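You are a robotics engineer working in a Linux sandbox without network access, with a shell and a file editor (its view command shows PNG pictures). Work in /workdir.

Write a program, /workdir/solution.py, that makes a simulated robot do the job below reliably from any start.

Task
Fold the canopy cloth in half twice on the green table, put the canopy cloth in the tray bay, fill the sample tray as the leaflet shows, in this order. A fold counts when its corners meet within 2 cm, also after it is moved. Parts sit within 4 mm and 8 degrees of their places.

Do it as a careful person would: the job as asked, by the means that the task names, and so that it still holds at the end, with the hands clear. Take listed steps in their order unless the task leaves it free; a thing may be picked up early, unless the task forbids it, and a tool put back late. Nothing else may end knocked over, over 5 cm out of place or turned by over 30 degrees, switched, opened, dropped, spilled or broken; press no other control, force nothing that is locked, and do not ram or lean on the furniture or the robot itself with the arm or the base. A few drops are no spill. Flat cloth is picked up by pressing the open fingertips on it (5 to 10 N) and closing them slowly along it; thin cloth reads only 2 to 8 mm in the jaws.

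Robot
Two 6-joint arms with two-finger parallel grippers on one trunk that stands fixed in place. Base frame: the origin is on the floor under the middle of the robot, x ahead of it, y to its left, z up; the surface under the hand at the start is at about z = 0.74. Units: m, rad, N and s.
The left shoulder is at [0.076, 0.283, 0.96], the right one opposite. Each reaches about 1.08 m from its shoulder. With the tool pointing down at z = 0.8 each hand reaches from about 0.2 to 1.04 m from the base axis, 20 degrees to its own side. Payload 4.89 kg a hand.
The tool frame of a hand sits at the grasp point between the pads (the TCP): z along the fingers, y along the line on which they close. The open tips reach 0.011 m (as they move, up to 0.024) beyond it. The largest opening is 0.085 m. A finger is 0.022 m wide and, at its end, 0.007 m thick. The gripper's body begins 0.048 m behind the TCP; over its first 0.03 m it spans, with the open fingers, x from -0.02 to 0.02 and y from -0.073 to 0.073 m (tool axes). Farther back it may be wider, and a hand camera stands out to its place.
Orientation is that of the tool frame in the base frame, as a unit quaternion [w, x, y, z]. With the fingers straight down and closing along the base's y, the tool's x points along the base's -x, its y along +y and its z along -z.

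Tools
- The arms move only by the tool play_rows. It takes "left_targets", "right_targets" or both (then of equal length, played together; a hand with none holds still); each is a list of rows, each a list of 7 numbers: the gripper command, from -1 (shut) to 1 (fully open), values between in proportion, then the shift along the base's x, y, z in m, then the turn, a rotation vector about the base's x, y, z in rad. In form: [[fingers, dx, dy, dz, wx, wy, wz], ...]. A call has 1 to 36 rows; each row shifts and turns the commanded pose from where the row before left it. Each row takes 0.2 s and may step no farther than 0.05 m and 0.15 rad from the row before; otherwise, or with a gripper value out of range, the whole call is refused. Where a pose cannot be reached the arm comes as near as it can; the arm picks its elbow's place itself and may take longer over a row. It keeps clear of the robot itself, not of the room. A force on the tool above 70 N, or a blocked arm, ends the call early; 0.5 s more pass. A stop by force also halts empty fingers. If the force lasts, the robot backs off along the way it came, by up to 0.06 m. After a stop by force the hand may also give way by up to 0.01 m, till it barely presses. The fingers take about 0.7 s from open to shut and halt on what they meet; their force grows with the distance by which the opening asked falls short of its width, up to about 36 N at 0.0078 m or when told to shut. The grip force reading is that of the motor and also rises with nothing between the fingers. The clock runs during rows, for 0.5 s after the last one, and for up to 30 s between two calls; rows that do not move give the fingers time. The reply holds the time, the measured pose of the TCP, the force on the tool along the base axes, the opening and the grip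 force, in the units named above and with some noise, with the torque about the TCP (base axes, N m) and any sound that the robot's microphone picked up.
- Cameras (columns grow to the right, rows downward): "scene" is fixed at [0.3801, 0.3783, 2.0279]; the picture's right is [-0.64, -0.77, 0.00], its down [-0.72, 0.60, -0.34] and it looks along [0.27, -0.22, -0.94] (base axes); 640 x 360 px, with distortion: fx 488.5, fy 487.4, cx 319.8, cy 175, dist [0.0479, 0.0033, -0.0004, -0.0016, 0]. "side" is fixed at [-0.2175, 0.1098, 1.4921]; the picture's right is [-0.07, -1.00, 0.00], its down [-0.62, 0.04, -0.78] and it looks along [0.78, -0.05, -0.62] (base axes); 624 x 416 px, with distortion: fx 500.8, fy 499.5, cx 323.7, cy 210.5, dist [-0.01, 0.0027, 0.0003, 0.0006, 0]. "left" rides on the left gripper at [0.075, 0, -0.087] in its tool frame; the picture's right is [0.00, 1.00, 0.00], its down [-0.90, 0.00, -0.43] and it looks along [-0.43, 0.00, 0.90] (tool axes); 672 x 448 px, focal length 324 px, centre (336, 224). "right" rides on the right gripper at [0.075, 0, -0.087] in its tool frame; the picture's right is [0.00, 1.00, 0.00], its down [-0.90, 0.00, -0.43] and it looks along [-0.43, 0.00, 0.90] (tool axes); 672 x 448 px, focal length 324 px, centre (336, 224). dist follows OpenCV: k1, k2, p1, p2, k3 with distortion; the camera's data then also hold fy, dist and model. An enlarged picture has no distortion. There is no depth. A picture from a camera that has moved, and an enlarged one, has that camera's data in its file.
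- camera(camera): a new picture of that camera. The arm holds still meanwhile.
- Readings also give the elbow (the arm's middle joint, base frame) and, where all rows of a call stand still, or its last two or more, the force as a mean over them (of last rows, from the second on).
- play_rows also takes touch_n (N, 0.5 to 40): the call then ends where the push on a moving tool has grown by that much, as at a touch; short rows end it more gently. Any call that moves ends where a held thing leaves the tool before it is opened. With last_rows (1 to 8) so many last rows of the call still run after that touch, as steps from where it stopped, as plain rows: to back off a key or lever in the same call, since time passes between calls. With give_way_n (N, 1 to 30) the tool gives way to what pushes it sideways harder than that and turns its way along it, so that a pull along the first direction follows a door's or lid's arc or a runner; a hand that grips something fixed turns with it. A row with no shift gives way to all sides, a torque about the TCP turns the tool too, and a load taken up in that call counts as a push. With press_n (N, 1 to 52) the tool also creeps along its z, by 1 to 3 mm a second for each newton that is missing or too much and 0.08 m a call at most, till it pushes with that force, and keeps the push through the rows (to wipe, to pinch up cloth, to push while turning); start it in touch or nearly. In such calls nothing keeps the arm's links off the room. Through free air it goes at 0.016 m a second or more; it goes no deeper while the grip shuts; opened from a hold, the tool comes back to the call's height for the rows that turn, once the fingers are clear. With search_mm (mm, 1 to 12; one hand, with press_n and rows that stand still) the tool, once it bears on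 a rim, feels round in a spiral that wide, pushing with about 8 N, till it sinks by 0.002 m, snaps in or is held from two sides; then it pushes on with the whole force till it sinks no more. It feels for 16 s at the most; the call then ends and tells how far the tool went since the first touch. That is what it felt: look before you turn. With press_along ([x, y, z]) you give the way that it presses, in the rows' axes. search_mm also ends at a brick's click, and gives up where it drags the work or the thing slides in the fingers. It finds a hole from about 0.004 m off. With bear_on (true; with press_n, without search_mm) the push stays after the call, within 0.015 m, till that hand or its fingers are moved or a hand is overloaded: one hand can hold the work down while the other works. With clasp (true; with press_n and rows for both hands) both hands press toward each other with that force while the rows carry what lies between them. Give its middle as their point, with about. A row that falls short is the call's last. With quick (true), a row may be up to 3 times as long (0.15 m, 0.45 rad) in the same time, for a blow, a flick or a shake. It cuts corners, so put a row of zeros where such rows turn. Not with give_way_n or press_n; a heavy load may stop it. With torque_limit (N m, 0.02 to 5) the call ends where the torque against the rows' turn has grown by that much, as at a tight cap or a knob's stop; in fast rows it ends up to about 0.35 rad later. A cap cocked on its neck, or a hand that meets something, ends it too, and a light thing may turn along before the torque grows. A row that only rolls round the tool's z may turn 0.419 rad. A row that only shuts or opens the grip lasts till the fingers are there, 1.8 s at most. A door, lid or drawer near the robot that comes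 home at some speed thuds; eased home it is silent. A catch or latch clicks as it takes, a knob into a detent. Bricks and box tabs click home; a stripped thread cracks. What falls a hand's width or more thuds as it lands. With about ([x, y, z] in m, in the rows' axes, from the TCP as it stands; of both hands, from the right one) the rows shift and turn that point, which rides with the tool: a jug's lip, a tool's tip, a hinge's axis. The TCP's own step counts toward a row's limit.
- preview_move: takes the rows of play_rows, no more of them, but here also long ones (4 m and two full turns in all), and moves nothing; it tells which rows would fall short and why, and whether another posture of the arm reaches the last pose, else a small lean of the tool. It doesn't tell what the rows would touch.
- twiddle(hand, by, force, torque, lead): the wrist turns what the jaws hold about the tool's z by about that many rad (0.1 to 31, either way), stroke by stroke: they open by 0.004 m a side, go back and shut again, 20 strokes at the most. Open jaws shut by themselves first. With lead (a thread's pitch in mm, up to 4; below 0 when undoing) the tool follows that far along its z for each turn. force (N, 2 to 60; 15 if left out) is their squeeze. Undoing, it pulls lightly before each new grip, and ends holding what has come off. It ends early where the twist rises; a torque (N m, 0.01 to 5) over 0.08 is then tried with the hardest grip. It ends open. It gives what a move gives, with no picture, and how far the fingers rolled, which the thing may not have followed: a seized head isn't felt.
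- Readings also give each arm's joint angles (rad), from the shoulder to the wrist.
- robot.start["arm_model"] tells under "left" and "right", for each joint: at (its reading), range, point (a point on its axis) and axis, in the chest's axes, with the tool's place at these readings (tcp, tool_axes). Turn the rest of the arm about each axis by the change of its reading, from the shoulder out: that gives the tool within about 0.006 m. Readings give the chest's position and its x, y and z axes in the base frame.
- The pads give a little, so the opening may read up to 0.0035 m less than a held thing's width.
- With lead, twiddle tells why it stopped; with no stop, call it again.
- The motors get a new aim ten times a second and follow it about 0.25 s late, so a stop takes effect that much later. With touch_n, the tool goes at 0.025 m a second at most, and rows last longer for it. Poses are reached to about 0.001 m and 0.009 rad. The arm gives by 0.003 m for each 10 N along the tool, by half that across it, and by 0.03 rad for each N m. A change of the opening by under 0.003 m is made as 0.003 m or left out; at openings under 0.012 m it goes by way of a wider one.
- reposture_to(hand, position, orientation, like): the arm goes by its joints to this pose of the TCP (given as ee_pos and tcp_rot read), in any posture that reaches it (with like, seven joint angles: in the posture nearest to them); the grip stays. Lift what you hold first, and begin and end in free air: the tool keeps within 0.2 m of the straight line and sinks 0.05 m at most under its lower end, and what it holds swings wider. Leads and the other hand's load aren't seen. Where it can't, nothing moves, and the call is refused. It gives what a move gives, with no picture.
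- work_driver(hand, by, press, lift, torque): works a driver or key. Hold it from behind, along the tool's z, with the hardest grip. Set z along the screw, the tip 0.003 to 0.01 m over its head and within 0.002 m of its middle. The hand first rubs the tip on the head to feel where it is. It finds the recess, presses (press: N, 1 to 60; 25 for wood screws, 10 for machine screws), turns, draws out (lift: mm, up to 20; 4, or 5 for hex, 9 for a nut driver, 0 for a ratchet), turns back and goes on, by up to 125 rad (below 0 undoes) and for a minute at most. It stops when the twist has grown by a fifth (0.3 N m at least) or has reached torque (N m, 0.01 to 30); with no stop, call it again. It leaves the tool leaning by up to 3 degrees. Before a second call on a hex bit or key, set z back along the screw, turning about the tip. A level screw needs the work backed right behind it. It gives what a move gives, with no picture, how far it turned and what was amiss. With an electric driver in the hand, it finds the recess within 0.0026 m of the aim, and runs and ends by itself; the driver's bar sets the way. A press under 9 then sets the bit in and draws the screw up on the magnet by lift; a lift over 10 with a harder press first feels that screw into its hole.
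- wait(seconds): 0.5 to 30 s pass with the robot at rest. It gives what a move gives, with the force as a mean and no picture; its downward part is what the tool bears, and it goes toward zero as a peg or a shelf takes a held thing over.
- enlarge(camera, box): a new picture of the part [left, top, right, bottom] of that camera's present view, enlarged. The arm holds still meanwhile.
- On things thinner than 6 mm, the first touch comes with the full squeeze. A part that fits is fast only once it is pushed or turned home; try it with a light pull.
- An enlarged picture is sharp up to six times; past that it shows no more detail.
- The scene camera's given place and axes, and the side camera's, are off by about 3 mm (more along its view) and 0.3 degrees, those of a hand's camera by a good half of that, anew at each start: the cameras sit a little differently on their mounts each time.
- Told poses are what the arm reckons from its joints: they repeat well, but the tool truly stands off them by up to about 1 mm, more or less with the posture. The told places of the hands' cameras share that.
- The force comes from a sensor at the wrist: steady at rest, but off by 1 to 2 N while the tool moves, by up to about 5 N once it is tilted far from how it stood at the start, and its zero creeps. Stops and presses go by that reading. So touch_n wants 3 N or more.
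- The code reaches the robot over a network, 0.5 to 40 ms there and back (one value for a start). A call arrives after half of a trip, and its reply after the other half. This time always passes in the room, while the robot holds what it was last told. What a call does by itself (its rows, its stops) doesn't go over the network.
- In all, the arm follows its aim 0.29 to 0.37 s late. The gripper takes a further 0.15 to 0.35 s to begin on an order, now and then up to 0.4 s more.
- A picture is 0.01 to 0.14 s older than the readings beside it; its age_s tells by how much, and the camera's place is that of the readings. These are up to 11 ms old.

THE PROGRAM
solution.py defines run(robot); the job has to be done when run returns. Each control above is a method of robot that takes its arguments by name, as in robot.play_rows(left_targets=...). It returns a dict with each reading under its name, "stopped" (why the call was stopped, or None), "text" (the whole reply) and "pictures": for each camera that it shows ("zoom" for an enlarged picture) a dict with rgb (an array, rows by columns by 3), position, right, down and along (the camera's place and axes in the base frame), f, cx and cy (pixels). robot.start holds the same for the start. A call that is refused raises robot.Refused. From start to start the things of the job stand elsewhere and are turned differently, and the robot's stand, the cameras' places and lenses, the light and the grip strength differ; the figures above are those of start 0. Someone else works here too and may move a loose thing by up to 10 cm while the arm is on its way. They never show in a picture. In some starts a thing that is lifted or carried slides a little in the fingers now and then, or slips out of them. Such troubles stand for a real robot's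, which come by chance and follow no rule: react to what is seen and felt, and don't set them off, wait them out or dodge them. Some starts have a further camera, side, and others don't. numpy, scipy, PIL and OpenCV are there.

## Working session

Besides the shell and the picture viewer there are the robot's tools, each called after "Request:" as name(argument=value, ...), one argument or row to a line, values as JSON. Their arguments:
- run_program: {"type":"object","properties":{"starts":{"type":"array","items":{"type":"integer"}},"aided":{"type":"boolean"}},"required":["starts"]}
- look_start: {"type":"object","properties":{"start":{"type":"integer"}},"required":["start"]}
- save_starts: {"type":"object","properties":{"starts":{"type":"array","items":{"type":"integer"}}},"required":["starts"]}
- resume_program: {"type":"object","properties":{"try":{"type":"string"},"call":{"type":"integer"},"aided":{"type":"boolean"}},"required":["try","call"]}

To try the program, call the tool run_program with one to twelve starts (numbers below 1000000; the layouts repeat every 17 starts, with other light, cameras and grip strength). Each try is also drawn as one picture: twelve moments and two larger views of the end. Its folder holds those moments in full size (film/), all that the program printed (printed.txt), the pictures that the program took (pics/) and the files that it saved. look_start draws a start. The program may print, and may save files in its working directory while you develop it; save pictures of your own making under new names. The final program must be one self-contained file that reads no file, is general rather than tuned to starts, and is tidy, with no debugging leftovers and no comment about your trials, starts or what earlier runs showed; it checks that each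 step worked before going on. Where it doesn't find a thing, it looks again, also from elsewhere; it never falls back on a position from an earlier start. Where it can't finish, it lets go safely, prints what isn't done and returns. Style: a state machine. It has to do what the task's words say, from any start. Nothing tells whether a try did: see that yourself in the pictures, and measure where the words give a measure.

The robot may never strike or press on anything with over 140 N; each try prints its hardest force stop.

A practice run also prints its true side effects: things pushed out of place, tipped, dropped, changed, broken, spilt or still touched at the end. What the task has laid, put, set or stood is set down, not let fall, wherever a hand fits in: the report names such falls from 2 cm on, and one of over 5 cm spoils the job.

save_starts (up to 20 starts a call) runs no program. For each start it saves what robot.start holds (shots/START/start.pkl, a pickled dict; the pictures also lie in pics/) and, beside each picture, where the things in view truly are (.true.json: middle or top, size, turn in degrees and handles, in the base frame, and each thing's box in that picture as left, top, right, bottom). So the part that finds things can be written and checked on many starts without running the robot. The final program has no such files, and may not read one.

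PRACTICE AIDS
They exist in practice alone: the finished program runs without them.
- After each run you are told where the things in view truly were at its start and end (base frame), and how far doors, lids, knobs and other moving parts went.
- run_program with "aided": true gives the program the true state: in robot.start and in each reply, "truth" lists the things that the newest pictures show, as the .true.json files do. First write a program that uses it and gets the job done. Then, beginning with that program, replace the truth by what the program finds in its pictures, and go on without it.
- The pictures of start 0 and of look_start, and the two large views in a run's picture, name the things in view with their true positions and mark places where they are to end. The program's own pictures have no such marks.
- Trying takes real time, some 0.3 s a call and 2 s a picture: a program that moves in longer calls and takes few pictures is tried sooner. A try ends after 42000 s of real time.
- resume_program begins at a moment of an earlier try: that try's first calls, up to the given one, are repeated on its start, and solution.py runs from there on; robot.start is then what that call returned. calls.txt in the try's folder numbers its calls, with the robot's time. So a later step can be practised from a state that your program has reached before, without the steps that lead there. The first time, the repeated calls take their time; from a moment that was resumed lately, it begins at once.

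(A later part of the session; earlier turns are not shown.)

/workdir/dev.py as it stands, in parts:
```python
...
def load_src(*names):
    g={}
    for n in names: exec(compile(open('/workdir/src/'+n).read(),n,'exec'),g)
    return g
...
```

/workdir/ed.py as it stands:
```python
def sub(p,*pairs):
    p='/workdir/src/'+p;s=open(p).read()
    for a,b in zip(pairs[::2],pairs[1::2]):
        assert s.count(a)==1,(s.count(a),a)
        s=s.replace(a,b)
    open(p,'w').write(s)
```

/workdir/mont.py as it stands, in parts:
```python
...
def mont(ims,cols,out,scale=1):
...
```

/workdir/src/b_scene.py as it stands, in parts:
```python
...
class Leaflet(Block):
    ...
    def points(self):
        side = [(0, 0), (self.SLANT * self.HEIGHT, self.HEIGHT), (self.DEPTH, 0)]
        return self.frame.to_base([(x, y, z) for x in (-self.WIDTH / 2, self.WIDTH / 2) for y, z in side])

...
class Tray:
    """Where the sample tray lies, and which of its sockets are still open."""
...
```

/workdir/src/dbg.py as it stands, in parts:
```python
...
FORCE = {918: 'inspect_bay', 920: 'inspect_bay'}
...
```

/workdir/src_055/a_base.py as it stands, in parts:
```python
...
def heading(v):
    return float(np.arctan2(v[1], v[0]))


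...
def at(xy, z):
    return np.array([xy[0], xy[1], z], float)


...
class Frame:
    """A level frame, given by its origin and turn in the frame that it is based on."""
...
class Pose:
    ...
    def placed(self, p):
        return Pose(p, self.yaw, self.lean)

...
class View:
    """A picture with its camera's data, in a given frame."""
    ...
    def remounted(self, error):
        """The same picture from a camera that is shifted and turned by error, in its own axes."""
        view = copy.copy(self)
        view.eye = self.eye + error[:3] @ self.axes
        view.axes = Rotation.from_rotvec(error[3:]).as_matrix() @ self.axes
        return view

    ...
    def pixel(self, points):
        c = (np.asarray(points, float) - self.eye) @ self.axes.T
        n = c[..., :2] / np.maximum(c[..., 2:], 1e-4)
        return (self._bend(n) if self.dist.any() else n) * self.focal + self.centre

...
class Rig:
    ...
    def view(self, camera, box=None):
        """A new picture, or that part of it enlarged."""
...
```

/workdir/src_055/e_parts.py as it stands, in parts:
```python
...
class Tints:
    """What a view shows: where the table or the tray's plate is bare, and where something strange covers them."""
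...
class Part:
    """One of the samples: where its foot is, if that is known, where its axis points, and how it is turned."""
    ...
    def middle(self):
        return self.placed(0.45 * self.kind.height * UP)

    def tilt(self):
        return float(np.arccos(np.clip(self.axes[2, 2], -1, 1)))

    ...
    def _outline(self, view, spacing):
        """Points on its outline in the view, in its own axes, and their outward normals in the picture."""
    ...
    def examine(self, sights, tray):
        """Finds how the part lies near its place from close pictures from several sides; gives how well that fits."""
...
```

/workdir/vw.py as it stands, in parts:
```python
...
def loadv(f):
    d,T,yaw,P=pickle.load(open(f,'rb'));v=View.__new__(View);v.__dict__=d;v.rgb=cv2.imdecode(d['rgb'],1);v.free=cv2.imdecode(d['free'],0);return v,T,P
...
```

```bash
cd /workdir; cat > t58.py <<'E'
# re-examine the knob of 919 with the right mount
from vw import *
globals().update(load_src('a_base.py','b_scene.py','c_sheet.py','d_cloth.py','e_parts.py'))
import glob
def lv(n):
    d=loadv('runs/055_start919/view_%03d_right.pkl'%n)[0];v=View.__new__(View);v.__dict__=d.__dict__;return v.remounted(np.array([1.5,0.2,-5.6,.9,-.4,.1])/1000)
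tr=Tray();tr.frame=Frame([.2,-.111,0],np.radians(-4))
ns=sorted(int(f.split('view_')[1].split('_')[0]) for f in glob.glob('runs/055_start919/view_*_right.pkl'))
ims=[]
for l in open('runs/055_start919/notes.txt'):
    if 'EXAMINE' not in l: continue
    n=int(l.split()[0]);k=[m for m in ns if m<=n][-5::2];S=[Tints(lv(m),tr) for m in k]
    p=Part('brown','knob',5);c=np.array([float(x) for x in l.split('[')[1].split(']')[0].split()])/1000;p.foot=at(c,0)
    sc=p.examine(S,tr);print(n,k,round(sc,2),(p.middle()*1000).round(1),round(np.degrees(p.tilt())),round(np.degrees(heading(p.axes[:,2]))),'low',round(p.points()[:,2].min()*1000,1))
    for t in S:
        im=t.view.rgb[...,::-1].copy()
        for q in t.view.pixel(p.placed(p._outline(t.view,8)[0])): cv2.circle(im,tuple(int(x) for x in q),2,(0,0,255),-1)
        ims.append(im)
mont(ims[:24],6,'tmp/a.png',.42)
E
python t58.py
```

```text
1023 [1017, 1020, 1023] 0.65 [ 170.7 -193.3   25.3] 124 -130 low 6.2
1044 [1038, 1041, 1044] 0.67 [ 481.3 -188.7   16.7] 93 -34 low -1.3
1065 [1059, 1062, 1065] 0.51 [ 478.1 -186.7   19.7] 3 -145 low 1.8
1085 [1079, 1082, 1085] 0.63 [ 470.  -189.6   17. ] 89 156 low -1.0
1106 [1100, 1103, 1106] 0.64 [ 473.5 -185.9   17. ] 90 152 low -1.0
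1126 [1120, 1123, 1126] 0.52 [ 500.9 -195.9   20. ] 2 -154 low 2.5
1146 [1140, 1143, 1146] 0.65 [ 486.7 -181.6   17. ] 89 162 low -1.0
1166 [1160, 1163, 1166] 0.52 [ 502.5 -195.8   20. ] 3 -150 low 2.1
1195 [1189, 1192, 1195] 0.55 [ 453.9 -160.4   19.7] 1 -164 low 2.3
```

View /workdir/tmp/a.png

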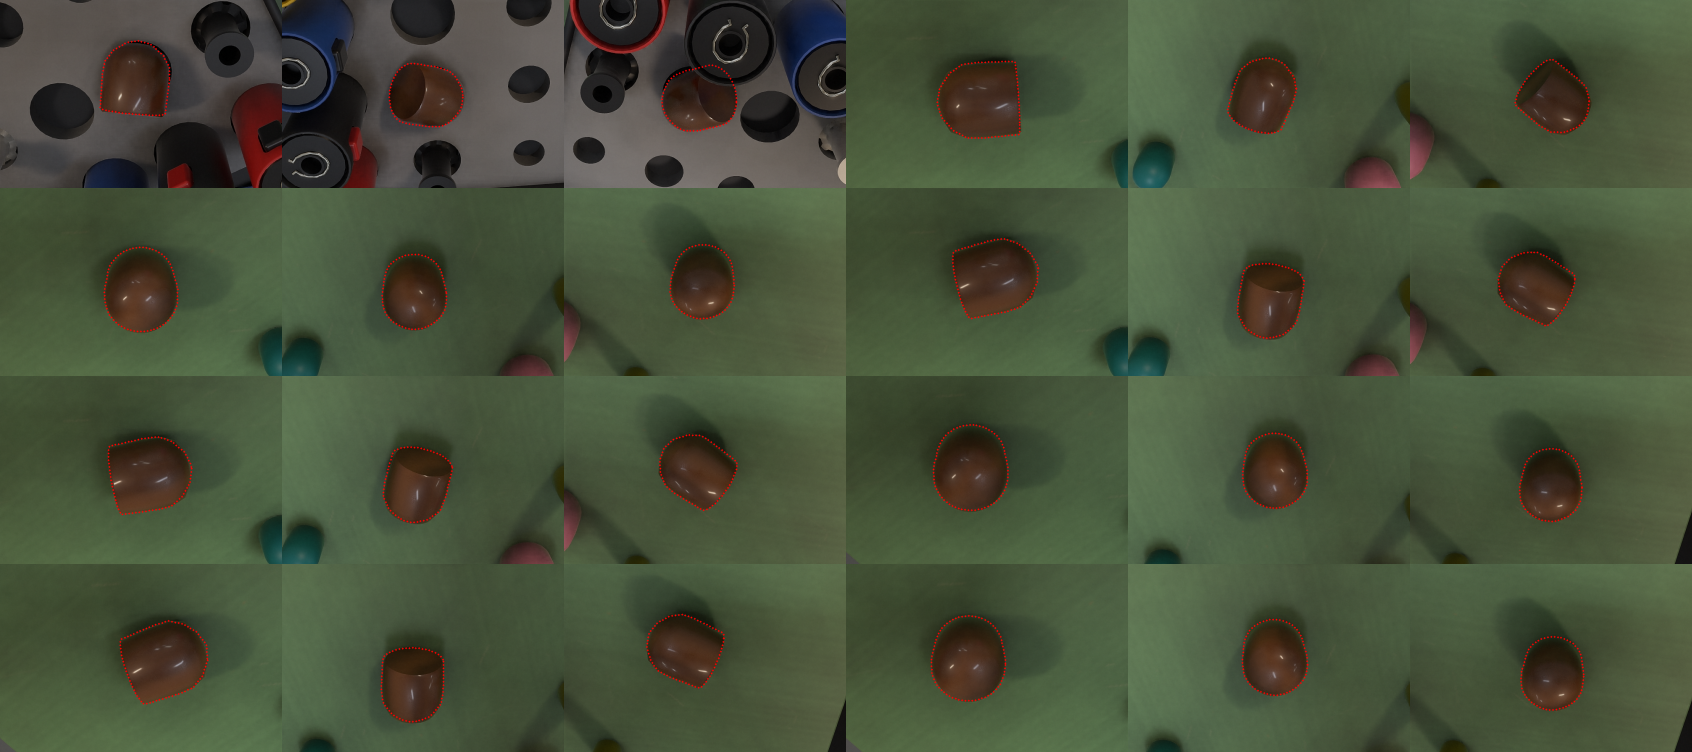

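```bash
cd /workdir; sed -i "s/^FORCE = .*/FORCE = {935: 'inspect_bay', 937: 'inspect_bay'}/" src/dbg.py; ./build.sh a_base.py b_scene.py c_sheet.py d_cloth.py e_parts.py f_fill.py g_job.py dbg.py
```

```text
(no output)
```

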